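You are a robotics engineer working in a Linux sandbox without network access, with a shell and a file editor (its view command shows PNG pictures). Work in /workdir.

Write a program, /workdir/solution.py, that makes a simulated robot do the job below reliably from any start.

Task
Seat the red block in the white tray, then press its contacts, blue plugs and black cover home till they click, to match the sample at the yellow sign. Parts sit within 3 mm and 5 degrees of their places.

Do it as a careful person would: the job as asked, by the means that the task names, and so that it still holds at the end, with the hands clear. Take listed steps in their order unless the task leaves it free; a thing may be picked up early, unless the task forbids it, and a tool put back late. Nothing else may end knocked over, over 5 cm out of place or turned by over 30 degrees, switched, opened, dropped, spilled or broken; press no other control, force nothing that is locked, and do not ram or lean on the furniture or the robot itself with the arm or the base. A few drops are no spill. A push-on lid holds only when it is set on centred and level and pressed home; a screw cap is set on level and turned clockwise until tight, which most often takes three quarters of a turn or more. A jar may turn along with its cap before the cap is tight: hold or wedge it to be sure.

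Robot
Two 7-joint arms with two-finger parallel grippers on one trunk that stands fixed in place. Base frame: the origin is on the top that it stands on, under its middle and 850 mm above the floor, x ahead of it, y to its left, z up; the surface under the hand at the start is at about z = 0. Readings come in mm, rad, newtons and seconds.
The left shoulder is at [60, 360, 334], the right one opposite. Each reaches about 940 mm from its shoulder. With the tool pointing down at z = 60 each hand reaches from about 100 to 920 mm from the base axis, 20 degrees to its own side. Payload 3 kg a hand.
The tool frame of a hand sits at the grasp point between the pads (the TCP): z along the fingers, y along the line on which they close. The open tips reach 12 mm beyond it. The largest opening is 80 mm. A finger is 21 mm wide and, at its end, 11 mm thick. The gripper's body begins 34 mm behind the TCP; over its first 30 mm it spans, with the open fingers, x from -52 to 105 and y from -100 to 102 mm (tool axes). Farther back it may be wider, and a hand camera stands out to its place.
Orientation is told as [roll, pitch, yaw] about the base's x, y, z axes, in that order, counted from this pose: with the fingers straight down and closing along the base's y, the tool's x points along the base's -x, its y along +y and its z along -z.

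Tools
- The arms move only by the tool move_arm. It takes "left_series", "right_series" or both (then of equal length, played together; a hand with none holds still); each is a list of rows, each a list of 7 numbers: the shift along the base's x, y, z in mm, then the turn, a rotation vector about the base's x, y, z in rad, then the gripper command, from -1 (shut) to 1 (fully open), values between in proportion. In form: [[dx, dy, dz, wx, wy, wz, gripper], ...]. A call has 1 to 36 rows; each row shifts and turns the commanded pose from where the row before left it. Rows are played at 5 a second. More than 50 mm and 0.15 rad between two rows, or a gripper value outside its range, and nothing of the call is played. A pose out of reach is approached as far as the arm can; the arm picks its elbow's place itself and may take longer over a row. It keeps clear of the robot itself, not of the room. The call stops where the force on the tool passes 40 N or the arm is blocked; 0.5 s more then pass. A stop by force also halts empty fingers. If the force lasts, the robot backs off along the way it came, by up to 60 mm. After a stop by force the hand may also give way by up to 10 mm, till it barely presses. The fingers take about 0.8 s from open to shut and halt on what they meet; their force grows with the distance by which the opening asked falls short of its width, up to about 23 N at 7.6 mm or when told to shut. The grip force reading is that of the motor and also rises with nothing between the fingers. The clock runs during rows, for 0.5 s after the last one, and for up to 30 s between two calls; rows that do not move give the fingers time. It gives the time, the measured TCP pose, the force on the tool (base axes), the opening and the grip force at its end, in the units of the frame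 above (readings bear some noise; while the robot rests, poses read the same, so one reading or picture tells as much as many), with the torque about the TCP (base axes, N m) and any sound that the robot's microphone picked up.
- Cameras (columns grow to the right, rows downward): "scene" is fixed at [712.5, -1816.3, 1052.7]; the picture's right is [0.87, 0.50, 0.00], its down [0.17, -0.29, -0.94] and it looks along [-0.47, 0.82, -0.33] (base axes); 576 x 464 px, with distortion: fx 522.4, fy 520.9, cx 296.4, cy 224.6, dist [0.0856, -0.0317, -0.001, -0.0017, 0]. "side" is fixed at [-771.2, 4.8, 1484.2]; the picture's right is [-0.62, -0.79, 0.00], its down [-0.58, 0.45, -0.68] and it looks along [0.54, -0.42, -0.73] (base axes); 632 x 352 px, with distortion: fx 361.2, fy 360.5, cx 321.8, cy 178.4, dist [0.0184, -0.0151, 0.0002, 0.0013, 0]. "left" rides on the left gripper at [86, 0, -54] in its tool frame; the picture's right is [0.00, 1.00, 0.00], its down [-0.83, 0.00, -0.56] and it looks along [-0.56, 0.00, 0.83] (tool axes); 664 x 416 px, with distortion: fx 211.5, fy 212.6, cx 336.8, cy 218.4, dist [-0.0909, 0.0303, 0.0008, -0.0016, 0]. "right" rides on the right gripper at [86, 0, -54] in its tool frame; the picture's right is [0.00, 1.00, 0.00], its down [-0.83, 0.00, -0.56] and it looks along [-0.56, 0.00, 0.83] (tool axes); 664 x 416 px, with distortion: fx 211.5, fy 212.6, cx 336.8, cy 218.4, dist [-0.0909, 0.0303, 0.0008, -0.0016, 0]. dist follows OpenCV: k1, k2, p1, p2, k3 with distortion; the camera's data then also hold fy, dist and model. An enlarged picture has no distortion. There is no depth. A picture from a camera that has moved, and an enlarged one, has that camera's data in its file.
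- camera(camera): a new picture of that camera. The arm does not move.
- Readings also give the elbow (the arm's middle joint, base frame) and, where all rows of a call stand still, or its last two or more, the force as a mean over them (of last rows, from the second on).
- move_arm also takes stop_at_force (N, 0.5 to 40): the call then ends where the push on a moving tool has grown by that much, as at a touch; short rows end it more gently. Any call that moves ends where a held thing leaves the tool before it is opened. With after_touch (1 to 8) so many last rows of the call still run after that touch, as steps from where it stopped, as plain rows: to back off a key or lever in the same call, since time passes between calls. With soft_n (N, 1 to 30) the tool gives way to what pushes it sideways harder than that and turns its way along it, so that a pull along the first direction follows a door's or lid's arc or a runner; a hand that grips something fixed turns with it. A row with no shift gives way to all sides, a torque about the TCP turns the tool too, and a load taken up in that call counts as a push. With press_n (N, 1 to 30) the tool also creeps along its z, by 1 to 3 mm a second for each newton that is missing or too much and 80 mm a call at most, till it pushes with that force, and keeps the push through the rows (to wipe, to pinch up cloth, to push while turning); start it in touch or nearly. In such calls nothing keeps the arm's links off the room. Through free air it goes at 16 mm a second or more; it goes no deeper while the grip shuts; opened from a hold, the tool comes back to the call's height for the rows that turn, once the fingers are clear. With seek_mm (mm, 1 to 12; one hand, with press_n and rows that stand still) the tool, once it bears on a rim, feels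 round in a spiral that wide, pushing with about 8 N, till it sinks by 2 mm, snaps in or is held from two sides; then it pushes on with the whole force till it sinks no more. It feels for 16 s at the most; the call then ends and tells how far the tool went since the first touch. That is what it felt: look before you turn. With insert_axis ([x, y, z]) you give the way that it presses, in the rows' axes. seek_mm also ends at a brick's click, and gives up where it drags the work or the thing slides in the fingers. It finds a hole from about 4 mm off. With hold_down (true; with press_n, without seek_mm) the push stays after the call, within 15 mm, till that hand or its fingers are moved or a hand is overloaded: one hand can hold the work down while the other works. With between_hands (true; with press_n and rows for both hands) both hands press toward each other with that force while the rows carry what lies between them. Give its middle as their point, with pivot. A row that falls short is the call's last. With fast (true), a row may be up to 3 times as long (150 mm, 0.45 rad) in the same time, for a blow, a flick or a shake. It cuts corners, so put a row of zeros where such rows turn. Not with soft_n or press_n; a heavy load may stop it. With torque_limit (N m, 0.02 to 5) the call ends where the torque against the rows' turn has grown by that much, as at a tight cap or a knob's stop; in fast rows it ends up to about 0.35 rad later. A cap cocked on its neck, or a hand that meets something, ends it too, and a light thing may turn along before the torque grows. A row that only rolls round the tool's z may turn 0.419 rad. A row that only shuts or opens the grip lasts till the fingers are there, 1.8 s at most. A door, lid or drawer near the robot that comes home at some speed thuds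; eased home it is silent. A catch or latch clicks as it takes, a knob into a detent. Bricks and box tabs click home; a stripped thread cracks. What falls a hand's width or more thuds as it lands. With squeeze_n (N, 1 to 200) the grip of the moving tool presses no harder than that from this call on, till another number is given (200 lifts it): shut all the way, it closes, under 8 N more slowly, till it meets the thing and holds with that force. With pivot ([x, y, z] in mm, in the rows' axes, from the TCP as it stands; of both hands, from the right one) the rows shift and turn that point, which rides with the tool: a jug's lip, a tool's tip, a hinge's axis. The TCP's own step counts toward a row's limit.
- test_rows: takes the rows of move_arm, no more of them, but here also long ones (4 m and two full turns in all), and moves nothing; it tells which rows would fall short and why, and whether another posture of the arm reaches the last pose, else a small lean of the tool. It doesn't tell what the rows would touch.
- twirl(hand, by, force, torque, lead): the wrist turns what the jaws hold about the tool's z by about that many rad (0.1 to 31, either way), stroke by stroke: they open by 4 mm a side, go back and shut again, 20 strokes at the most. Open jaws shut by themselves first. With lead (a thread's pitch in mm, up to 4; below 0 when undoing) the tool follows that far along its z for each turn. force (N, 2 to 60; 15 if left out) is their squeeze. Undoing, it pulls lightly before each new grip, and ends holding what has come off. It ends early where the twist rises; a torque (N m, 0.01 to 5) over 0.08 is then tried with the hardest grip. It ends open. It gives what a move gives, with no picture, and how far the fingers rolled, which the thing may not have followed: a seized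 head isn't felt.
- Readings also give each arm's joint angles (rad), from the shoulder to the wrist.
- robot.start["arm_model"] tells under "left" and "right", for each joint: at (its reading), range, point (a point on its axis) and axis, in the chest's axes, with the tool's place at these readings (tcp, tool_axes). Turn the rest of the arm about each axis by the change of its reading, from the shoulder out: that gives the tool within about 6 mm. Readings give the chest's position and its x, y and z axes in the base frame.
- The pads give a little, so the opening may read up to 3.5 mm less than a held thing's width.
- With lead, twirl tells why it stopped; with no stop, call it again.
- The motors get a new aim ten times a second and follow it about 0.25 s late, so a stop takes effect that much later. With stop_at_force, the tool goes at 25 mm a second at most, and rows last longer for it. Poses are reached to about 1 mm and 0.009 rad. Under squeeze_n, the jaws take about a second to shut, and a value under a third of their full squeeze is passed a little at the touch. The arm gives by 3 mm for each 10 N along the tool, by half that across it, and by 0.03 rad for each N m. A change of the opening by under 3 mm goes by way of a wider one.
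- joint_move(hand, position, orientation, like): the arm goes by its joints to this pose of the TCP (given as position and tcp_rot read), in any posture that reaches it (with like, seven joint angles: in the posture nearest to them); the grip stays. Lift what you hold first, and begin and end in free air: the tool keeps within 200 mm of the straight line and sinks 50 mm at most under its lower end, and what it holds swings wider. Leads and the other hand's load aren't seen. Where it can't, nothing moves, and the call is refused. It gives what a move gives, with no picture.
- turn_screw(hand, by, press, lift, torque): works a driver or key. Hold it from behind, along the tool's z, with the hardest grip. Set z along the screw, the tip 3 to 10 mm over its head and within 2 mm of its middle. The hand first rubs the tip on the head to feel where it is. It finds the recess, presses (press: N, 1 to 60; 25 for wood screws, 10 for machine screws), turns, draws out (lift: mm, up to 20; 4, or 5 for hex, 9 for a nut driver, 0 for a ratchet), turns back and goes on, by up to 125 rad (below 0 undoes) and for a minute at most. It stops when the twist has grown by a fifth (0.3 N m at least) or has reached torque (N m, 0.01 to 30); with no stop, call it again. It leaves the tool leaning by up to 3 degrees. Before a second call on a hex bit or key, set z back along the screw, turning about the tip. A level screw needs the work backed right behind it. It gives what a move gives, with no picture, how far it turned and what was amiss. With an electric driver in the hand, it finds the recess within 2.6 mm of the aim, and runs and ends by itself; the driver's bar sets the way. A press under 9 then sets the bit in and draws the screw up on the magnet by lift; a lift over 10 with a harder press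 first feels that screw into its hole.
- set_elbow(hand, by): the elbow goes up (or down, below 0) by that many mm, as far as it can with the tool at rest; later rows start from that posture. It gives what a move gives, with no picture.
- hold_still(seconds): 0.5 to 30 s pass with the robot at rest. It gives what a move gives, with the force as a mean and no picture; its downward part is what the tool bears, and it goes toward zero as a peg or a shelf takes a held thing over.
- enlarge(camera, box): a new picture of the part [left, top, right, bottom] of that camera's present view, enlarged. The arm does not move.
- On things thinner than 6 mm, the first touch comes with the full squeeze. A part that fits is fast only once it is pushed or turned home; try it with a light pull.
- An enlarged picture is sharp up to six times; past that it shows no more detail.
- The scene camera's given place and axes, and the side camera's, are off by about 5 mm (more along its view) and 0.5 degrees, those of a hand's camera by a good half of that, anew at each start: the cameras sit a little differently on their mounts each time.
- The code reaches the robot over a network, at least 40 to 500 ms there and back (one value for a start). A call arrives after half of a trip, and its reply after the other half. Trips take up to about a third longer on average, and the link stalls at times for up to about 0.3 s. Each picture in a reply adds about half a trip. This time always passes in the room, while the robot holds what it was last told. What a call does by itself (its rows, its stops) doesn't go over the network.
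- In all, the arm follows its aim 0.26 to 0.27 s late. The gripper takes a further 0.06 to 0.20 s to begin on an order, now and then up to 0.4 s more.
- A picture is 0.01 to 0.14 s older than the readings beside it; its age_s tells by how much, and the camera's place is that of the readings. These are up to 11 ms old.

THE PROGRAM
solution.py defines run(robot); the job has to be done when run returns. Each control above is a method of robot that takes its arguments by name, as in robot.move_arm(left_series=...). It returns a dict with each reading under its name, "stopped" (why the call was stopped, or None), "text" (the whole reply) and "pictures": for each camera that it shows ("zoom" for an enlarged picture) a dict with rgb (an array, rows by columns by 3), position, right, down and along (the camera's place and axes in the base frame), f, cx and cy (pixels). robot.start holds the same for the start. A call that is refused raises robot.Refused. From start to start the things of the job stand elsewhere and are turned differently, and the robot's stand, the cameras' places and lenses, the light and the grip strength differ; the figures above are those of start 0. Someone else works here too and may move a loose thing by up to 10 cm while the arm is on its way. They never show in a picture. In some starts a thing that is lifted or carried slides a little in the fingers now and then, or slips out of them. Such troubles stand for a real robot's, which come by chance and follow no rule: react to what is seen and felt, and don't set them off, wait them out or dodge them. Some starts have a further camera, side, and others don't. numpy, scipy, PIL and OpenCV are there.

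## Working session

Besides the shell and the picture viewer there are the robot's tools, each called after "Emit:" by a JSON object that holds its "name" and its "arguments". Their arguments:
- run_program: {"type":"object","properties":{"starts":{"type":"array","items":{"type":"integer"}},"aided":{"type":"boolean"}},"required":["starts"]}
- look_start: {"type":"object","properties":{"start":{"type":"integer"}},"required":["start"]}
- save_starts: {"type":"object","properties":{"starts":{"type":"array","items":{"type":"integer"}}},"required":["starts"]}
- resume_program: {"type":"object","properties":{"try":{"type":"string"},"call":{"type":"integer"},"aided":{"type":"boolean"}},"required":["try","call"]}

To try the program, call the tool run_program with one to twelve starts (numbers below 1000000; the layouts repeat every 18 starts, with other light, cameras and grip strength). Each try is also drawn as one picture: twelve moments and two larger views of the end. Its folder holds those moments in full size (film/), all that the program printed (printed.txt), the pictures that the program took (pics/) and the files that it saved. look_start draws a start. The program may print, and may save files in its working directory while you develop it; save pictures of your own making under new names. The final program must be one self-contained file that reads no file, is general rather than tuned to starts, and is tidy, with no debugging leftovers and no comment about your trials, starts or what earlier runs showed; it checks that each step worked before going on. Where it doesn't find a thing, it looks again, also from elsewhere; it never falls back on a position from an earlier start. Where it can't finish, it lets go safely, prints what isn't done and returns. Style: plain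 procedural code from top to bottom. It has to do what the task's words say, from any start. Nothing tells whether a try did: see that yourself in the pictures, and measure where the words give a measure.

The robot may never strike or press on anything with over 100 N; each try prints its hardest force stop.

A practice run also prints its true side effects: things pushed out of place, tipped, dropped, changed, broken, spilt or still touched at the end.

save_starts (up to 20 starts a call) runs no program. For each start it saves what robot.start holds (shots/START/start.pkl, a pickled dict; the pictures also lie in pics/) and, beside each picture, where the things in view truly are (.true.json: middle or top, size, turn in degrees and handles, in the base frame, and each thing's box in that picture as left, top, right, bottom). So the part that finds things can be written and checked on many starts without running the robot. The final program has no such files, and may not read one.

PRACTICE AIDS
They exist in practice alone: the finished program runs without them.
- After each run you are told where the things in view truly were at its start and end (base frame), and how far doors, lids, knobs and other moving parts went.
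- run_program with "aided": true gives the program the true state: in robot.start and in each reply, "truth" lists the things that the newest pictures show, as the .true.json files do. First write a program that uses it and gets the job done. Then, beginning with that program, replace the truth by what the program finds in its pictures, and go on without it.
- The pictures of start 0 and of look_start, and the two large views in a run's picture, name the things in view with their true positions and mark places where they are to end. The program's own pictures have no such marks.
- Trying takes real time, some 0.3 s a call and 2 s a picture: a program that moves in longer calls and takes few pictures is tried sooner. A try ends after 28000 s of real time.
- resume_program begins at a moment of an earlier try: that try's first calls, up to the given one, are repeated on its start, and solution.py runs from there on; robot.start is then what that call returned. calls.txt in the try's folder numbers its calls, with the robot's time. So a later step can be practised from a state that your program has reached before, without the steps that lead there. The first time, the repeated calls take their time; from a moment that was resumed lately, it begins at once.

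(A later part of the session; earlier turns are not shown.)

```bash
cd /workdir && cat src/a_head.py src/b_vision.py
```

```text
"""Assemble the connector: block into the tray, then contacts, plugs and cover, as in the sample.

Units are mm and degrees. A pose is a pair (position, rotation matrix). A box is a pair
(pose, half sizes). Things are found by matching their edges in the hand cameras' pictures.
"""
import contextlib
import heapq
import itertools
import re
from types import SimpleNamespace

import cv2
import numpy as np
from scipy import fft, ndimage
from scipy.optimize import least_squares
from scipy.spatial.transform import Rotation

EX, EY, EZ = np.eye(3)
ORIGIN = (np.zeros(3), np.eye(3))
TABLE = ((np.array([0.0, 0.0, -25.0]), np.eye(3)), np.array([2000.0, 2000.0, 25.0]))
CLUTTER = ((np.array([0.0, 0.0, 19.0]), np.eye(3)), TABLE[1])
BOX_SIGNS = np.array([[x, y, z] for x in (-1, 1) for y in (-1, 1) for z in (-1, 1)])
BOX_EDGES = [(a, a | bit) for a in range(8) for bit in (1, 2, 4) if not a & bit]
TOOL_DOWN = np.diag([-1.0, 1.0, -1.0])
SHOULDER = {"left": np.array([60.0, 360.0, 334.0]), "right": np.array([60.0, -360.0, 334.0])}
EASY_YAW = {"left": -45.0, "right": 45.0}
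OTHER = {"left": "right", "right": "left"}
REST = {"left": (565.0, 565.0, 420.0), "right": (565.0, -565.0, 420.0)}
MEETING = (460.0, 0.0, 230.0)
PALM_BALLS = np.array([[0, 53, -80.0], [0, -53, -80.0], [0, 0, -105.0]])
BALL_RADIUS = 57.5
HOVER_HEIGHT = 62.0
SURE, CERTAIN = 0.33, 0.43

# The parts, each in its own frame: origin under its middle, yellow key dot towards -x, -y.
SIZE = {"tray": (140, 84, 24), "sample": (140, 84, 24), "block": (104, 50, 24),
        "cover": (111, 50, 20), "rack": (256, 30, 20)}
HOLES = np.array([[x, y, 24.0] for y in (-12.5, 12.5) for x in (-37.5, -12.5, 12.5, 37.5)])
TRAY_MARKS = np.array([[-58, -32, 24.0], [-61, 33, 24.15], [61, 33, 24.15], [61, -33, 24.15]])
KEY_DOT = {"tray": TRAY_MARKS[0], "sample": TRAY_MARKS[0], "block": np.array([-45.6, -17.0, 24.0])}
RACK_HOLES = np.array([[x, 0, 4.0] for x in range(-112, 113, 32)])
FEET_IN_HOLES = {"rack": RACK_HOLES, "block": HOLES - 15 * EZ, "cover": HOLES - 20 * EZ, "tray": HOLES[:0]}
POCKET_FLOOR = 15.0
COVER_SEAT = 30.0
TIP_RADIUS, SHANK, SHANK_RADIUS, COLLAR_TOP, COLLAR_RADIUS = 2.5, 16.0, 3.4, 18.6, 5.9
PIN_LENGTH = {"silver": 42.0, "gold": 42.0, "blue": 38.0}
PIN_RADIUS = {"silver": 4.0, "gold": 3.0, "blue": 4.0}
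FINGERTIPS_AT = {"block": 10.5, "cover": 5.0, "silver": 22.0, "gold": 22.0, "blue": 21.5}


# ---------------------------------------------------------------- geometry

def unit(v):
    return v / np.maximum(np.linalg.norm(v, axis=-1, keepdims=True), 1e-9)


def turn(yaw, pitch=0.0):
    return Rotation.from_euler("ZY", [yaw, pitch], degrees=True).as_matrix()


def heading(v):
    return np.degrees(np.arctan2(v[1], v[0]))


def wrap(angle):
    return (angle + 180.0) % 360.0 - 180.0


def angle_between(a, b):
    return np.degrees(np.arccos(np.clip(unit(a) @ unit(b), -1, 1)))


def swing(a, b):
    """The smallest rotation that takes the direction a to b."""
    return Rotation.from_rotvec(unit(np.cross(a, b)) * angle_between(a, b), degrees=True).as_matrix()


def flat_pose(x, y, z, yaw):
    return np.array([x, y, z], float), turn(yaw)


def place(pose, points):
    return np.asarray(points, float) @ pose[1].T + pose[0]


def local(pose, points):
    return (np.asarray(points, float) - pose[0]) @ pose[1]


def compose(a, b):
    return place(a, b[0]), a[1] @ b[1]


def inverse(pose):
    return -pose[0] @ pose[1], pose[1].T


def shifted(pose, by):
    return pose[0] + by, pose[1]


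def blend(a, b, share):
    by = Rotation.from_matrix(b[1] @ a[1].T).as_rotvec()
    return a[0] + share * (b[0] - a[0]), Rotation.from_rotvec(share * by).as_matrix() @ a[1]


def tilt(pose):
    return angle_between(pose[1][:, 2], EZ)


def box(pose, low, high):
    low, high = np.array(low, float), np.array(high, float)
    return (place(pose, (low + high) / 2), pose[1]), (high - low) / 2


def corners(body, margin=0.0):
    return place(body[0], BOX_SIGNS * (body[1] + margin))


def distance_to(bodies, points):
    """The distance of each point from the nearest box, below zero inside one."""
    nearest = np.full(np.shape(points)[:-1], np.inf)
    for pose, half in bodies:
        out = np.abs(local(pose, points)) - half
        gap = np.linalg.norm(np.maximum(out, 0), axis=-1) + np.minimum(out.max(-1), 0)
        nearest = np.minimum(nearest, gap)
    return nearest


def blocked(bodies, eye, points):
    """Tells for each point whether a box lies between it and the eye."""
    ways = (points - eye).reshape(-1, 3).T
    hit = np.zeros(ways.shape[1], bool)
    for pose, half in bodies:
        start, way = local(pose, eye), pose[1].T @ ways + 1e-9
        a, b = (-half - start)[:, None] / way, (half - start)[:, None] / way
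        enter, leave = np.minimum(a, b).max(0), np.maximum(a, b).min(0)
        hit |= (enter < leave) & (enter < 1) & (leave > 0)
    return hit.reshape(points.shape[:-1])


def finger_boxes(tool, opening):
    bodies = []
    for side in (-1, 1):
        for inner, outer, front, back in ((0, 11.5, 12, -9), (6, 18, -9, -16), (6, 26, -16, -36)):
            y = sorted([side * (opening / 2 + inner), side * (opening / 2 + outer)])
            bodies.append(box(tool, (-10.5, y[0], back), (10.5, y[1], front)))
    return bodies


def palm_boxes(tool):
    return [box(tool, (low, -side, back), (high, side, front)) for low, high, side, back, front in (
        (-32, 32, 104, -104, -33), (-53, 110, 19, -104, -43), (-50, 50, 50, -200, -102), (-75, 0, 75, -145, -104))]


def trunk_boxes():
    return [box(ORIGIN, (-60, -60, 0), (60, 60, 330))] + [
        box((SHOULDER[hand] * [1, 1, 0], np.eye(3)), (-150, -75, 0), (72, 75, 140)) for hand in SHOULDER]


def sign_boxes(sample_pose):
    return [box(sample_pose, (-67, 42, 0), (67, 46, 125))]


def thing_boxes(name, pose):
    if name in PIN_LENGTH:
        top = PIN_LENGTH[name]
        return [box(pose, (-r, -r, low), (r, r, high)) for r, low, high in (
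            (3.0, 0, SHANK), (5.2, SHANK, COLLAR_TOP), (0.87 * PIN_RADIUS[name], COLLAR_TOP, top - 2), (1.5, top - 2, top))]
    x, y, z = SIZE[name]
    bodies = [box(pose, (-x / 2, -y / 2, 0), (x / 2, y / 2, z))]
    if name == "sample":
        bodies += [box(pose, (-56, -25, 0), (56, 25, 50)), box(pose, (-42, -17, 0), (42, 17, 65))] + sign_boxes(pose)
    return bodies


def boxes_of(things):
    return [body for name, pose in things for body in thing_boxes(name, pose)]


def edge_points(bodies, spacing):
    points = []
    for body in bodies:
        ends = corners(body)
        for a, b in BOX_EDGES:
            points.append(np.linspace(ends[a], ends[b], 2 + int(np.linalg.norm(ends[b] - ends[a]) / spacing)))
    return np.concatenate(points)


def shape_of(bodies, spacing, balls=PALM_BALLS[:0]):
    """Boxes and balls, ready for measuring gaps: the boxes, and points with their radii."""
    points = edge_points(bodies, spacing)
    return bodies, np.vstack([points, balls]), np.r_[np.zeros(len(points)), np.full(len(balls), BALL_RADIUS)]


PALM = shape_of(palm_boxes(ORIGIN), 8.0, PALM_BALLS)


def gap(shape, pose, obstacles):
    """The least distance between the obstacles and a shape that is given in the frame of this pose."""
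    bodies, points, radii = shape[0], place(pose, shape[1]), shape[2]
    low, high = (points - radii[:, None]).min(0) - 40, (points + radii[:, None]).max(0) + 40
    near = [b for b in obstacles if (np.abs(b[0][0] - (low + high) / 2) < (high - low) / 2 + np.abs(b[0][1]) @ b[1]).all()]
    if not near:
        return 40.0
    tips = local(pose, np.concatenate([corners(b) for b in near]))
    return min(40.0, (distance_to(near, points) - radii).min(), distance_to(bodies, tips).min())
# ---------------------------------------------------------------- pictures

def project(pic, points):
    q = local(pic["pose"], points)
    return q[..., :2] / np.maximum(q[..., 2:], 1.0) * pic["f"] + pic["centre"]


def sample(image, uv):
    flat = uv.reshape(-1, 2).astype(np.float32)
    padded = np.zeros((len(flat) // 1024 + 1, 1024, 2), np.float32)
    padded.reshape(-1, 2)[:len(flat)] = flat
    values = cv2.remap(image, padded, None, cv2.INTER_LINEAR, borderMode=cv2.BORDER_REPLICATE)
    return values.reshape(-1, image.shape[2])[:len(flat)].reshape(uv.shape[:-1] + image.shape[2:])


def in_view(pic, points, screens=()):
    uv = project(pic, points)
    inside = ((uv > 2) & (uv < np.array(pic["rgb"].shape[1::-1]) - 3)).all(-1)
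    return inside & ~blocked(pic["screens"] + pic["load"] + list(screens), pic["pose"][0], points)


def colours(pics, points, screens=()):
    """The colours at these points, from all pictures that show them."""
    found = [sample(p["rgb"], project(p, points))[in_view(p, points, screens)] for p in pics]
    return np.concatenate(found)


def hue(rgb, name):
    r, g, b = np.moveaxis(rgb, -1, 0)
    lead = {"red": r - 2 * g + b - np.abs(g - b), "gold": np.minimum(r, 1.5 * g) - b, "blue": b - (r + g) / 2}[name]
    return lead / (rgb.max(-1) + 20.0)


def hue_at(pics, points, name, screens=()):
    rgb = colours(pics, points, screens)
    return float(np.median(hue(rgb, name))) if len(rgb) else 0.0


def edge_field(rgb, blur):
    """For each pixel, the strength and doubled direction of its edge, as a vector."""
    smooth = cv2.GaussianBlur(np.log(rgb + 25.0), (0, 0), blur)
    gx, gy = (cv2.Sobel(smooth, cv2.CV_32F, a, 1 - a, scale=blur / 8) for a in (1, 0))
    xx, yy, xy = (gx * gx).mean(-1), (gy * gy).mean(-1), (gx * gy).mean(-1)
    floor = max(0.018 ** 2, 8 * float(np.median(xx + yy)))
    return np.dstack([(xx - yy) / (xx + yy + floor), 2 * xy / (xx + yy + floor)])


def support(pic, edges, screens=()):
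    """How much of these edges the picture shows, and how much of them it could show."""
    points, tangents, weights = edges
    normal = unit((np.cross(tangents, points - pic["pose"][0]) @ pic["pose"][1])[..., :2])
    field = sample(pic["edges"], project(pic, points))
    match = field[..., 0] * (normal[..., 0] ** 2 - normal[..., 1] ** 2) + field[..., 1] * 2 * normal.prod(-1)
    weights = weights * in_view(pic, points, screens)
    return (match * weights).sum(-1), weights.sum(-1)


def quality(pics, model, pose, screens=()):
    shown, total = np.sum([support(p, model(pose, p["pose"][0]), screens) for p in pics], axis=0)
    return shown / (total + 5.0)


def fit(pics, model, pose, spread, reaches, screens=()):
    """Moves a pose till the model's edges lie on those in the pictures.

    spread: how far it may be off along and about its own axes; reaches: the search width per round.
    """
    first = pose
    prior = np.diag(1 / np.r_[spread[:3], np.radians(spread[3:])] ** 2)
    for reach in reaches:
        rows, offsets, trust = [], [], []
        for pic in pics:
            eye = pic["pose"][0]
            points, tangents, weights = model(pose, eye)
            keep = (weights > 0) & in_view(pic, points, screens)
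            if not keep.any():
                continue
            points, tangents, weights = points[keep], tangents[keep], weights[keep]
            pixel = np.linalg.norm(pose[0] - eye) / pic["f"]
            width = max(reach, 1.5 * pixel)
            steps = np.arange(-np.ceil(2 * width / pixel) - 2, np.ceil(2 * width / pixel) + 3) * pixel / 2
            normal = unit(np.cross(tangents, points - eye))
            line = points[:, None] + steps[:, None] * normal[:, None]
            profile = sum(sample(pic["rgb"], project(pic, line + k * pixel * tangents[:, None])) for k in (-1, 0, 1))
            slope = ndimage.gaussian_filter1d(np.log(profile / 3 + 25.0), 1.6, axis=1, order=1, mode="nearest")
            slope = np.linalg.norm(slope, axis=-1)
            peak = (slope[:, 1:-1] >= slope[:, :-2]) & (slope[:, 1:-1] > slope[:, 2:])
            best = 1 + (np.sqrt(slope[:, 1:-1]) * peak * np.exp(-(steps[1:-1] / width) ** 2)).argmax(1)
            before, at, after = (slope[np.arange(len(best)), best + k] for k in (-1, 0, 1))
            offsets.append(steps[best] + np.clip((after - before) / (2 * at - before - after + 1e-9), -1, 1) * pixel / 4)
            trust.append(weights * peak.any(1) * at ** 2 / (at ** 2 + 0.015 ** 2) / (0.3 ** 2 + pixel ** 2))
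            rows.append(np.hstack([normal @ pose[1], np.cross(points - pose[0], normal) @ pose[1]]))
        if not rows:
            break
        rows, offsets, trust = np.vstack(rows), np.concatenate(offsets), np.concatenate(trust)
        gone = np.r_[local(first, pose[0]), Rotation.from_matrix(first[1].T @ pose[1]).as_rotvec()]
        step = np.zeros(6)
        for scale in (1.0, 0.5, 0.3, 0.3):
            weight = trust / (1 + ((offsets - rows @ step) / (scale * reach)) ** 2)
            step = np.linalg.solve((rows.T * weight) @ rows + prior, (rows.T * weight) @ offsets - prior @ gone)
        pose = compose(pose, (step[:3], Rotation.from_rotvec(step[3:]).as_matrix()))
    return pose


# ---------------------------------------------------------------- edge models

def polyline(vertices, z, weight=1.0):
    rows = []
    for a, b in zip(np.array(vertices[:-1], float), np.array(vertices[1:], float)):
        length = np.linalg.norm(b - a)
        for t in np.linspace(3, length - 3, int(length / 2.5)):
            rows.append([*(a + t * unit(b - a)), z, *unit(b - a), 0, weight])
    return rows


def rectangle(x, y, z, weight=1.0, key=0.0):
    return polyline([(-x + key, -y), (x, -y), (x, y), (-x, y), (-x, -y + key)] + [(-x + key, -y)] * (key > 0), z, weight)


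def rings(centres, radius, z, weight=1.0):
    angles = np.linspace(0, 2 * np.pi, 16, endpoint=False)
    return [[c[0] + radius * np.cos(a), c[1] + radius * np.sin(a), z, -np.sin(a), np.cos(a), 0, weight]
            for c in centres for a in angles]


EDGES = {
    "tray": rectangle(70, 42, 23.5, 0.5) + rectangle(52.5, 25.5, 23, 1.0, 9.0) + rings([KEY_DOT["tray"]], 4.5, 24, 2.0),
    "sample": rectangle(55.3, 24.8, 49.8) + rings(HOLES, 5.0, 50, 0.5) + rings([KEY_DOT["tray"]], 4.5, 24, 2.0)
    + polyline([(-70, 42), (-70, -42), (70, -42), (70, 42)], 23.5, 0.5),
    "block": rectangle(51.7, 24.7, 23.6, 0.5, 9.0) + rings(HOLES, 5.0, 24) + rings(HOLES, 3.7, 22.7, 0.5)
    + rings([KEY_DOT["block"]], 1.8, 24),
    "cover": rectangle(55.3, 24.8, 19.8) + rings(HOLES, 5.0, 20),
    "rack": rectangle(127.7, 14.7, 19.7, 0.5) + rings(RACK_HOLES, 4.2, 20),
}


def model_of(name):
    """A function that gives the edges of a thing at a pose, as seen from an eye."""
    if name in PIN_LENGTH:
        return lambda pose, eye: pin_outline(name, pose[0], pose[1][:, 2], eye)
    table = np.array(EDGES[name])
    return lambda pose, eye: (place(pose, table[:, :3]), table[:, 3:6] @ pose[1].T, table[:, 6])


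def pin_outline(kind, foot, axis, eye):
    """The edges of pins as seen from the eye; foot and axis may hold many pins at once."""
    radius, length = PIN_RADIUS[kind], PIN_LENGTH[kind]
    foot, axis = foot[..., None, :], axis[..., None, :]
    sight = unit(eye - foot - 22 * axis)
    cos = (sight * axis).sum(-1)
    sin = np.sqrt(np.maximum(1 - cos ** 2, 1e-4))
    side = unit(np.cross(axis, sight) + 1e-6)
    near, up = np.cross(side, axis), np.cross(sight, side)
    pieces = []
    for r, heights, beyond in ((radius, np.linspace(COLLAR_TOP + 2, length - radius, 5), -cos),
                               (SHANK_RADIUS, np.array([3.0, 6.0, 13.0]), cos)):
        h, s = np.tile(heights, 2), np.repeat([-1.0, 1.0], len(heights))
        clear = np.abs(h - (SHANK + COLLAR_TOP) / 2) * sin > 5 * beyond + 1.5 * sin
        pieces.append((foot + h[:, None] * axis + r * s[:, None] * side, axis, 1.5 * sin * clear))
    a = np.radians(np.arange(-75, 76, 25))[:, None]
    pieces.append((foot + (length - radius) * axis + radius * (np.cos(a) * up + np.sin(a) * side),
                   np.cos(a) * side - np.sin(a) * up, 0.8 * (cos > -0.6)))
    a = np.radians(np.arange(15, 360, 30))[:, None]
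    front, wide = np.cos(a[:, 0]) > 0, np.abs(np.sin(a[:, 0])) > 0.8
    for h, r, shown in ((COLLAR_TOP, COLLAR_RADIUS, front | wide & (cos > 0) | ~wide & (sin < 0.15)),
                        (SHANK, COLLAR_RADIUS, front & (sin > 0.4) | wide & (cos < 0)),
                        (0.3, TIP_RADIUS, 0.8 * (front & (sin > 0.35)))):
        tangent = np.cos(a) * side - np.sin(a) * near
        seen_length = np.linalg.norm(np.cross(tangent, sight), axis=-1)
        pieces.append((foot + h * axis + r * (np.cos(a) * near + np.sin(a) * side), tangent, shown * seen_length))
    return (np.concatenate([p for p, _, _ in pieces], -2),
            np.concatenate([np.broadcast_to(t, p.shape) for p, t, _ in pieces], -2),
            np.concatenate([np.broadcast_to(w, p.shape[:-1]) for p, _, w in pieces], -1))


# ---------------------------------------------------------------- finding things

def ground_grid(centre, half, step, z):
    x, y = np.meshgrid(*(centre[k] + np.arange(-half, half + step / 2, step) for k in (0, 1)))
    return np.dstack([x, y, np.full_like(x, z)])


def peaks(score, count, apart):
    top = (score == ndimage.maximum_filter(score, apart)) & (score > 0)
    order = np.argsort(-score[top])[:count]
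    return [tuple(index) for index in np.argwhere(top)[order]]


def part_guesses(pics, name, ground, half, count):
    """The likeliest poses of a part that lies on this plane, as (score, pose), from its top edges in a plan view."""
    table = np.array(EDGES[name])
    table = table[table[:, 2] > table[:, 2].max() - 1.2]
    plan = ground_grid((0, 0), half, 1.0, table[:, 2].max())
    grid, field, views = place(ground, plan), 0, 0
    for pic in pics:
        seen = in_view(pic, grid[::4, ::4]).repeat(4, 0).repeat(4, 1)[:len(grid), :len(grid)]
        edges = edge_field(sample(pic["rgb"], project(pic, grid)), 1.0)
        field, views = field + (edges[..., 0] + 1j * edges[..., 1]) * seen, views + seen
    field = ndimage.gaussian_filter(field / np.maximum(views, 1), 1.2)[::2, ::2]
    size = fft.next_fast_len(len(field) + SIZE[name][0] // 4 + 8)
    spectrum = fft.fft2(field.astype(np.complex64), (size, size))
    best, best_yaw = np.zeros(field.shape), np.zeros(field.shape)
    for yaw in np.arange(0, 180, 360 / SIZE[name][0]):
        cell = np.round(table[:, :3] @ turn(yaw).T / 2).astype(int)
        tangent = table[:, 3:6] @ turn(yaw).T
        stamp = np.zeros((size, size), np.complex64)
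        np.add.at(stamp, (cell[:, 1], cell[:, 0]), -table[:, 6] * (tangent[:, 0] + 1j * tangent[:, 1]) ** 2)
        score = fft.ifft2(spectrum * np.conj(fft.fft2(stamp))).real[:len(field), :len(field)]
        best_yaw[score > best] = yaw
        best = np.maximum(best, score)
    return [(best[i, j], compose(ground, flat_pose(*plan[2 * i, 2 * j, :2], 0, best_yaw[i, j])))
            for i, j in peaks(best, count, 9)]


def keyed(pics, name, pose):
    """Of a pose and its half turn, the one that has the yellow dot in its place, and how yellow that is."""
    ring = ground_grid(KEY_DOT[name], 1.0, 1.0, KEY_DOT[name][2]).reshape(-1, 3)
    options = [(pose[0], pose[1] @ turn(a)) for a in (0, 180)]
    yellow = [hue_at(pics, place(p, ring), "gold") for p in options]
    return options[int(np.argmax(yellow))], max(yellow)


def looks_like(pics, name, pose, screens):
    """Whether the colours at this pose are those of the part."""
    top = place(pose, [[x, 0, 50 if name == "sample" else SIZE[name][2]] for x in (-45, -25, 0, 25, 45)])
    if (hue_at(pics, top, "red", screens) > 0.2) != (name == "block"):
        return False
    return name not in ("tray", "sample") or keyed(pics, name, pose)[1] > 0.15


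def best_part(pics, name, guesses, spread, screens):
    """The pose that fits best after starting from these guesses, or None."""
    model, best, best_pose = model_of(name), 0.4, None
    for pose in guesses:
        pose = fit(pics, model, pose, spread, (3, 2, 1), screens)
        if name in KEY_DOT:
            pose = keyed(pics, name, pose)[0]
        pose = fit(pics, model, pose, spread, (1.5, 1, 0.7), screens)
        score = quality(pics, model, pose, screens)
        if score > best and looks_like(pics, name, pose, screens):
            best, best_pose = score, pose
    return best_pose


def find_part(pics, name, centre, half, taken=(), z=0.0, screens=()):
    """The pose of a part that lies flat within this square and outside the taken boxes, or None."""
    guesses = [pose for _, pose in part_guesses(pics, name, flat_pose(*centre[:2], z, 0), half, 10)
               if distance_to(taken, pose[0] + 5 * EZ) > 0]
    return best_part(pics, name, guesses, (5, 5, 0.5, 0.01, 0.01, 5), screens)


def find_propped_part(pics, name, centre, sample_pose):
    """The pose of a part that lies on or leans against something near this place, or None."""
    normals = [EZ] + [turn(a, lean) @ EZ for lean, step in ((15, 60), (30, 30), (45, 30)) for a in range(0, 360, step)]
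    guesses = []
    for pic in pics[:2]:
        found = [guess for normal in normals for z in range(14, 90, 12) for guess in part_guesses(
            [pic], name, ([*centre[:2], z] - SIZE[name][2] * normal, swing(EZ, normal)), 100, 2)]
        found = [guess for guess in found if np.linalg.norm((guess[1][0] - sample_pose[0])[:2]) > 45]
        for _, pose in sorted(found, key=lambda guess: -guess[0])[:8]:
            pose = fit([pic], model_of(name), pose, (5, 5, 10, 10, 10, 5), (3, 2, 1.5, 1))
            sight = unit(pose[0] - pic["pose"][0])
            guesses.append(max((shifted(pose, d * sight) for d in np.arange(-12, 13, 1.5)),
                               key=lambda option: quality(pics, model_of(name), option)))
    return best_part(pics, name, guesses, (5, 5, 5, 8, 8, 5), ())
```

```bash
cd /workdir && cat src/c_pins.py src/d_motion.py
```

```text
def pin_kind(pics, pose, screens=()):
    points = place(pose, [[0, 0, h] for h in np.arange(20, 35, 2.0)])
    gold, blue = hue_at(pics, points, "gold", screens), hue_at(pics, points, "blue", screens)
    return "gold" if gold > 0.25 else "blue" if blue > 0.3 else "silver"


def middle(name, pose):
    return place(pose, [0, 0, (PIN_LENGTH[name] if name in PIN_LENGTH else SIZE[name][2]) / 2])


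def without(pic, things):
    """A copy of the picture in which the edges that belong to these things are wiped out."""
    wipe = np.zeros(pic["rgb"].shape[:2], np.uint8)
    for name, pose in things:
        width = int(2 + 3 * pic["f"] / np.linalg.norm(pose[0] - pic["pose"][0]))
        for body in thing_boxes(name, pose):
            if local(pic["pose"], corners(body))[:, 2].min() < 20:
                continue
            uv = project(pic, corners(body)).round().astype(int)
            for a, b in BOX_EDGES:
                cv2.line(wipe, uv[a].tolist(), uv[b].tolist(), 1, width)
            if name == "sample" or name in PIN_LENGTH:
                cv2.fillConvexPoly(wipe, cv2.convexHull(uv), 1)
        for uv in project(pic, model_of(name)(pose, pic["pose"][0])[0]).clip(-999, 9999).round().astype(int):
            cv2.circle(wipe, uv.tolist(), width // 2 + 1, 1, -1)
    return dict(pic, edges=pic["edges"] * (1 - wipe)[..., None])


def draped(grid, bodies):
    """The grid after it has been laid over the tops of these boxes."""
    for pose, half in bodies:
        over = (np.abs(local(pose, grid))[..., :2] < half[:2]).all(-1)
        grid[over, 2] = np.maximum(grid[over, 2], pose[0][2] + half[2])
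    return grid


def edge_density(pics, grid, heights, taken):
    """For each place of the grid, how clearly all pictures show edges at these heights above it."""
    total, views = np.zeros(grid.shape[:2]), np.zeros(grid.shape[:2])
    for pic in pics:
        blur = 2.5 * pic["f"] / np.linalg.norm(pic["pose"][0] - grid.mean((0, 1)))
        strength = cv2.GaussianBlur(np.linalg.norm(pic["edges"], axis=-1), (0, 0), blur)[..., None]
        seen = in_view(pic, grid[::3, ::3] + max(heights) * EZ, taken).repeat(3, 0).repeat(3, 1)[:len(grid), :len(grid)]
        total += seen * np.mean([np.log(sample(strength, project(pic, grid + h * EZ))[..., 0] + 0.05) for h in heights], 0)
        views += seen
    return np.exp((total - 1.0) / (views + 0.5)) * (views > 1) * (distance_to(taken, grid + 5 * EZ) > 1.5)


def pin_scores(pics, feet, axes):
    axes = np.broadcast_to(axes, feet.shape)
    shown, total = np.sum([support(p, pin_outline("silver", feet, axes, p["pose"][0])) for p in pics], axis=0)
    return shown / (total + 5.0)


def standing_pins(pics, grid, taken, count):
    density = edge_density(pics, grid, (8.0, 17.0, 26.0, 36.0), taken)
    likely = density > np.sort(density.ravel())[-4000:][0]
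    score = np.zeros(density.shape)
    score[likely] = pin_scores(pics, grid[likely], EZ)
    return [(grid[i, j], np.eye(3)) for i, j in peaks(score, count, 5)]


def raised_pin(pics, foot):
    """The best place near this one for a pin that stands in a hole or hangs by its collar on an edge."""
    feet = ground_grid(foot, 4.5, 1.5, foot[2]).reshape(-1, 3)
    return feet[np.argmax(pin_scores(pics, feet, EZ))], np.eye(3)


def lying_pin(pics, spot):
    axes = np.array([turn(a, 3.0) @ EX for a in range(0, 360, 10)])[:, None]
    along, across = (g.reshape(-1, 1) for g in np.meshgrid(np.arange(6, 37, 3.0), np.arange(-3, 3.1, 1.5)))
    feet = spot + 6.5 * EZ - along * axes * [1, 1, 0] + across * np.cross(EZ, axes)
    i, j = np.unravel_index(np.argmax(pin_scores(pics, feet, axes)), feet.shape[:2])
    return feet[i, j], swing(EZ, axes[i, 0])


def settle_pin(pics, pose, screens):
    """The kind and pose of the pin that fits best near this pose."""
    spread = (3, 3, 3, 5, 5, 0.01) if tilt(pose) > 45 else (3, 3, 1, 4, 4, 0.01)
    for reaches in ((2.5, 1.5), (1, 0.7)):
        kind = pin_kind(pics, pose, screens)
        pose = fit(pics, model_of(kind), pose, spread, reaches, screens)
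    return kind, pose


def find_pins(pics, centre, half, parts, seated, count, guesses):
    """The loose pins within this square, on the table or on a part, as (kind, pose, quality), the surest first."""
    things = list(parts.items()) + seated
    taken, bases = boxes_of(things) + trunk_boxes(), [part for part in parts.items() if part[0] != "sample"]
    whole, pics = pics, [without(pic, things) for pic in pics]

    def judge(kind, pose, screens):
        shown, own = (quality(views, model_of(kind), pose, screens) for views in (whole, pics))
        if tilt(pose) < 45:
            return min(shown, 3.5 * own)
        free = distance_to(taken, place(pose, [[0, 0, 4], [0, 0, SHANK], [0, 0, 34]])).min() > 2.0
        return free * min(shown, 1.3 * own) - 0.06

    grid = draped(ground_grid(centre, half, np.clip(half / 80, 1.2, 2.0), 0.0), boxes_of(bases))
    poses = guesses + standing_pins(pics, grid, taken, count)
    feet = [foot[0] * [1, 1, 0] + (pose[0][2] + SIZE[name][2] - SHANK) * EZ for foot in poses for name, pose in bases
            if 0 < distance_to(thing_boxes(name, pose), foot[0] * [1, 1, 0] + (pose[0][2] + 5) * EZ) < 10]
    feet += [foot for name, pose in bases for foot in place(pose, FEET_IN_HOLES[name])
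             if np.abs(foot - centre)[:2].max() < half]
    poses += [raised_pin(pics, foot) for foot in feet]
    poses += [lying_pin(pics, grid[i, j]) for i, j in peaks(edge_density(pics, grid, (5.0,), taken), count // 2, 7)]
    pins, found = [], boxes_of(seated)
    for kind, pose in sorted((settle_pin(pics, pose, taken) for pose in poses), key=lambda pin: -judge(*pin, taken)):
        score, spot = judge(kind, pose, taken + found), middle(kind, pose)
        if score > 0.1 and distance_to(found, spot) > (3 if score > CERTAIN else 15):
            pins.append((kind, pose, score))
            found += [(body[0], body[1] + 1.5) for body in thing_boxes(kind, pose)]
    return pins


# ---------------------------------------------------------------- moving

class Trouble(Exception):
    """A step did not work out."""


class NoRoom(Trouble):
    """The hand cannot get at a thing."""


def note(cell, reply):
    cell.now.update({key: value for key, value in reply.items() if key != "pictures"})
    cell.clicks += reply["text"].count("snap")
    return reply


def tool_pose(cell, hand):
    rotation = Rotation.from_euler("xyz", cell.now[hand + "_tcp_rot"]).as_matrix() @ TOOL_DOWN
    return np.array(cell.now[hand + "_position"], float), rotation


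def tool_at(position, yaw, pitch=0.0):
    return np.array(position, float), turn(yaw, pitch) @ TOOL_DOWN


def at_height(pose, z):
    return shifted(pose, max(z - pose[0][2], 0.0) * EZ)


def to_polar(hand, pose):
    """A tool pose as seen from the shoulder: radius, bearing, height, lean (two numbers), twist of the wrist."""
    way = pose[0] - SHOULDER[hand]
    rotation = turn(-heading(way)) @ pose[1] @ TOOL_DOWN
    lean = swing(EZ, rotation[:, 2])
    twist = wrap(heading((lean.T @ rotation)[:, 0]) - EASY_YAW[hand])
    lean_x, lean_y, _ = Rotation.from_matrix(lean).as_rotvec(degrees=True)
    return np.array([np.hypot(*way[:2]), heading(way), way[2], lean_x, lean_y, twist])


def from_polar(hand, polar):
    radius, bearing, height, lean_x, lean_y, twist = polar
    lean = Rotation.from_rotvec([lean_x, lean_y, 0], degrees=True).as_matrix()
    return (SHOULDER[hand] + turn(bearing) @ [radius, 0, height],
            turn(bearing) @ lean @ turn(twist + EASY_YAW[hand]) @ TOOL_DOWN)


def strain(hand, pose):
    """How near a pose is to the limits of the elbow and the wrist; above 1 it is beyond them."""
    _, bearing, _, lean_x, _, twist = polar = to_polar(hand, pose)
    inward = from_polar(hand, np.r_[polar[:5], -EASY_YAW[hand]])[1][:, 0]
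    wrist = pose[0] - 210 * pose[1][:, 2] + 88 * inward
    stretch = np.linalg.norm(wrist - SHOULDER[hand])
    return max(abs(stretch - 450) / 245, (abs(twist) + 0.5 * abs(lean_x)) / 155)


def glide(hand, start, goal, step=44.0):
    """The poses after the start on the way to the goal, on an arc about the shoulder."""
    a, b = to_polar(hand, start), to_polar(hand, goal)
    by = b - a
    length = np.linalg.norm([by[0], np.radians(by[1]) * max(a[0], b[0]), by[2]])
    swept = np.hypot(by[1] + by[5], np.hypot(by[3], by[4]) + 0.5 * abs(by[1]) * (np.abs([a[3:5], b[3:5]]).max() > 5))
    count = int(np.ceil(max(length / step, swept / 7.5, 1e-3)))
    return [from_polar(hand, a + t * by) for t in np.linspace(0, 1, count + 1)[1:]]


def rows_for(cell, hand, poses):
    grip = cell.opening[hand] / 40.0 - 1.0
    return [[*map(float, b[0] - a[0]), *map(float, Rotation.from_matrix(b[1] @ a[1].T).as_rotvec()), float(grip)]
            for a, b in zip([cell.aimed[hand]] + poses, poses)]


def play(cell, hand, poses, **options):
    """Moves through these poses, checks that the load is still held, and tells whether the move was stopped."""
    rows = rows_for(cell, hand, poses)
    for first in range(0, len(rows), 36):
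        stopped = note(cell, cell.robot.move_arm(**{hand + "_series": rows[first:first + 36]}, **options))["stopped"]
        if stopped:
            break
    tool = tool_pose(cell, hand)
    missed = np.linalg.norm(tool[0] - poses[-1][0]) > 4 or angle_between(tool[1][:, 0], poses[-1][1][:, 0]) > 2
    cell.aimed[hand] = tool if stopped or missed or "press_n" in options else blend(poses[-1], tool, 0.4)
    if hand in cell.load and cell.now[hand + "_width"] < cell.load[hand].width - 2.5:
        cell.lost = load_pose(cell, hand)[0]
        del cell.load[hand]
        raise Trouble("it slipped out of the fingers")
    return bool(stopped)


def move(cell, hand, goal, step=44.0, **options):
    return play(cell, hand, glide(hand, cell.aimed[hand], goal, step), **options)


def nudge(cell, hand, by, step=44.0, **options):
    return move(cell, hand, shifted(cell.aimed[hand], by), step, **options)


def set_fingers(cell, hand, opening):
    cell.opening[hand] = min(opening, 80.0)
    play(cell, hand, [cell.aimed[hand]])
    return cell.now[hand + "_width"]


def load_pose(cell, hand):
    return compose(tool_pose(cell, hand), cell.load[hand].pose)


def obstacles(cell, but=None, least=0.15):
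    """The boxes of all things but one; the lower the least quality, the more of the doubtful ones are among them."""
    things = list(cell.parts.items()) + [pin[:2] for pin in cell.pins if pin[2] > least] + seated_pins(cell)
    return boxes_of([thing for thing in things if thing[1] is not but]) + cell.outskirts * (least < SURE)


def seated_pins(cell):
    return [(kind, hole_pose(cell, hole, -SHANK)) for hole, kind in cell.seated.items()]


def hole_pose(cell, hole, height):
    return compose(cell.parts["block"], (HOLES[hole] + height * EZ, np.eye(3)))


def load_boxes(cell, hand, tool):
    return thing_boxes(cell.load[hand].name, compose(tool, cell.load[hand].pose)) if hand in cell.load else []


def hand_shape(cell, hand):
    bodies = finger_boxes(ORIGIN, max(cell.opening[hand], cell.now[hand + "_width"])) + palm_boxes(ORIGIN)
    load = load_boxes(cell, hand, ORIGIN)
    return shape_of(bodies + load + [(shifted(pose, 8 * EZ), half) for pose, half in load], 12.0, PALM_BALLS)


def route(cell, hand, goal):
    """The lowest way up, across and down to the goal that keeps the hand and its load clear of all things."""
    start, shape = cell.aimed[hand], hand_shape(cell, hand)
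    things = obstacles(cell) + [CLUTTER]
    for z in np.arange(min(start[0][2], goal[0][2]), 450, 8.0):
        up, over = at_height(start, z), at_height(goal, z)
        if all(gap(shape, pose, things) > 12 for pose in [up] + glide(hand, up, over, 16.0)[::-1]):
            break
    poses = glide(hand, start, up) + [up] if up[0][2] > start[0][2] else []
    poses += glide(hand, up, over)
    return poses + [over] + glide(hand, over, goal) if over[0][2] > goal[0][2] else poses


def way_to(cell, hand, goal, then=()):
    """The route to the goal, or None unless it and the poses that are to follow are in reach.

    A shortfall on leaving the present place does not count, since every route begins like that.
    """
    if max(strain(hand, pose) for pose in (goal, *then)) > 1:
        return None
    poses = route(cell, hand, goal)
    trial = poses + [pose for a, b in zip((goal, *then), then) for pose in glide(hand, a, b)]
    rows = rows_for(cell, hand, trial[::-1][::len(trial) // 36 + 1][::-1])
    short = re.search(r"fall short\D*([\d, ]*)", cell.robot.test_rows(**{hand + "_series": rows})["text"])
    return poses if not short or len(poses) > 3 and short[1].strip() in ("1", "2", "1, 2") else None


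def raise_elbow(cell, hand, allowed):
    """Brings the elbow back up when it has swung out to one side by more than is allowed."""
    side = unit(np.cross(EZ, place(tool_pose(cell, hand), -210 * EZ) - SHOULDER[hand]))
    if abs((cell.now[hand + "_elbow"] - SHOULDER[hand]) @ side) > allowed:
        note(cell, cell.robot.set_elbow(hand=hand, by=150))


def unwind(cell, hand):
    """Brings an arm back to its plain posture when its upper arm has wound round its own axis."""
    joints, side = cell.now[hand + "_joint angles"], -np.sign(SHOULDER[hand][1])
    if abs(joints[2]) < 1.2:
        return
    move(cell, hand, at_height(cell.aimed[hand], 240.0))
    _, bearing, _, _, _, twist = np.radians(to_polar(hand, tool_pose(cell, hand)))
    plain = [side * bearing, joints[1] * np.cos(joints[2]), 0, joints[3], 0, joints[5], -side * twist - np.pi / 4]
    with contextlib.suppress(cell.robot.Refused):
        note(cell, cell.robot.joint_move(hand=hand, position=list(cell.now[hand + "_position"]),
                                         orientation=list(cell.now[hand + "_tcp_rot"]), like=list(map(float, plain))))
    cell.aimed[hand] = tool_pose(cell, hand)


def travel(cell, hand, goal, then=()):
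    """Goes to the goal if it can, and tells whether it did."""
    poses = way_to(cell, hand, goal, then)
    if poses is None:
        return False
    shape, things = hand_shape(cell, hand), obstacles(cell)
    tight = len(poses) > 1 and gap(shape, goal, things) < 10
    while tight and len(poses) > 1 and gap(shape, poses[-1], things) < 10:
        del poses[-1]
    if play(cell, hand, poses) or tight and move(cell, hand, goal, 8.0, stop_at_force=6.0):
        raise Trouble("the arm was stopped on its way")
    raise_elbow(cell, hand, 120)
    return np.linalg.norm(tool_pose(cell, hand)[0] - goal[0]) < 15


def rest(cell, hand):
    """Takes the hand out of the way, to where the upper arm stands upright and the elbow stays clear of the room."""
    goal = tool_at(REST[hand], heading(REST[hand] - SHOULDER[hand]) + EASY_YAW[hand])
    if np.linalg.norm(tool_pose(cell, hand)[0] - goal[0]) > 40:
        raise_elbow(cell, hand, 50)
        if play(cell, hand, route(cell, hand, goal)):
            raise Trouble("the arm was stopped on its way")


def effort(hand, pose):
    """The strain at a pose and on the way down to it."""
    return max(strain(hand, pose), strain(hand, at_height(pose, 115.0)))


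def ranked(cell, options, touching, room=0.8, later_cost=lambda hand, pose: 0.0):
    """Of the options (cost, hand, tool pose, opening), those with room for the hand, the best first."""
    queue, fingers = [], {}
    firm, sure = (obstacles(cell, touching, least) + [TABLE] for least in (1.0, SURE))
    possible = obstacles(cell, touching)
    for index, (cost, hand, pose, opening) in enumerate(options):
        turning = abs(to_polar(hand, pose)[5] - to_polar(hand, tool_pose(cell, hand))[5])
        load, crossing = effort(hand, pose), max(0, 270 - np.linalg.norm((pose[0] - SHOULDER[OTHER[hand]])[:2]))
        if load < 1:
            cost += 3 * load ** 4 + turning / 120 + crossing / 15 + 3 * (hand != cell.hand)
            heapq.heappush(queue, (cost, index, False))
    refused = []
    while queue:
        cost, index, measured = heapq.heappop(queue)
        _, hand, pose, opening = options[index]
        if not measured:
            if opening not in fingers:
                fingers[opening] = shape_of(finger_boxes(ORIGIN, opening), 4.0)
            if gap(PALM, pose, firm) > 1.5 and gap(PALM, pose, sure) > -3 and gap(fingers[opening], pose, sure) > room:
                tips, body = gap(fingers[opening], pose, possible), gap(PALM, pose, possible)
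                cost += 0.6 * max(0, 8 - tips) + 0.3 * max(0, 12 - body) + 4 * (min(tips, body) < room)
                heapq.heappush(queue, (cost + later_cost(hand, pose), index, True))
        elif not any(other == hand and np.abs(pose[1] - rotation).max() < 0.19 for other, rotation in refused):
            yield hand, pose, opening
            refused.append((hand, pose[1]))
```

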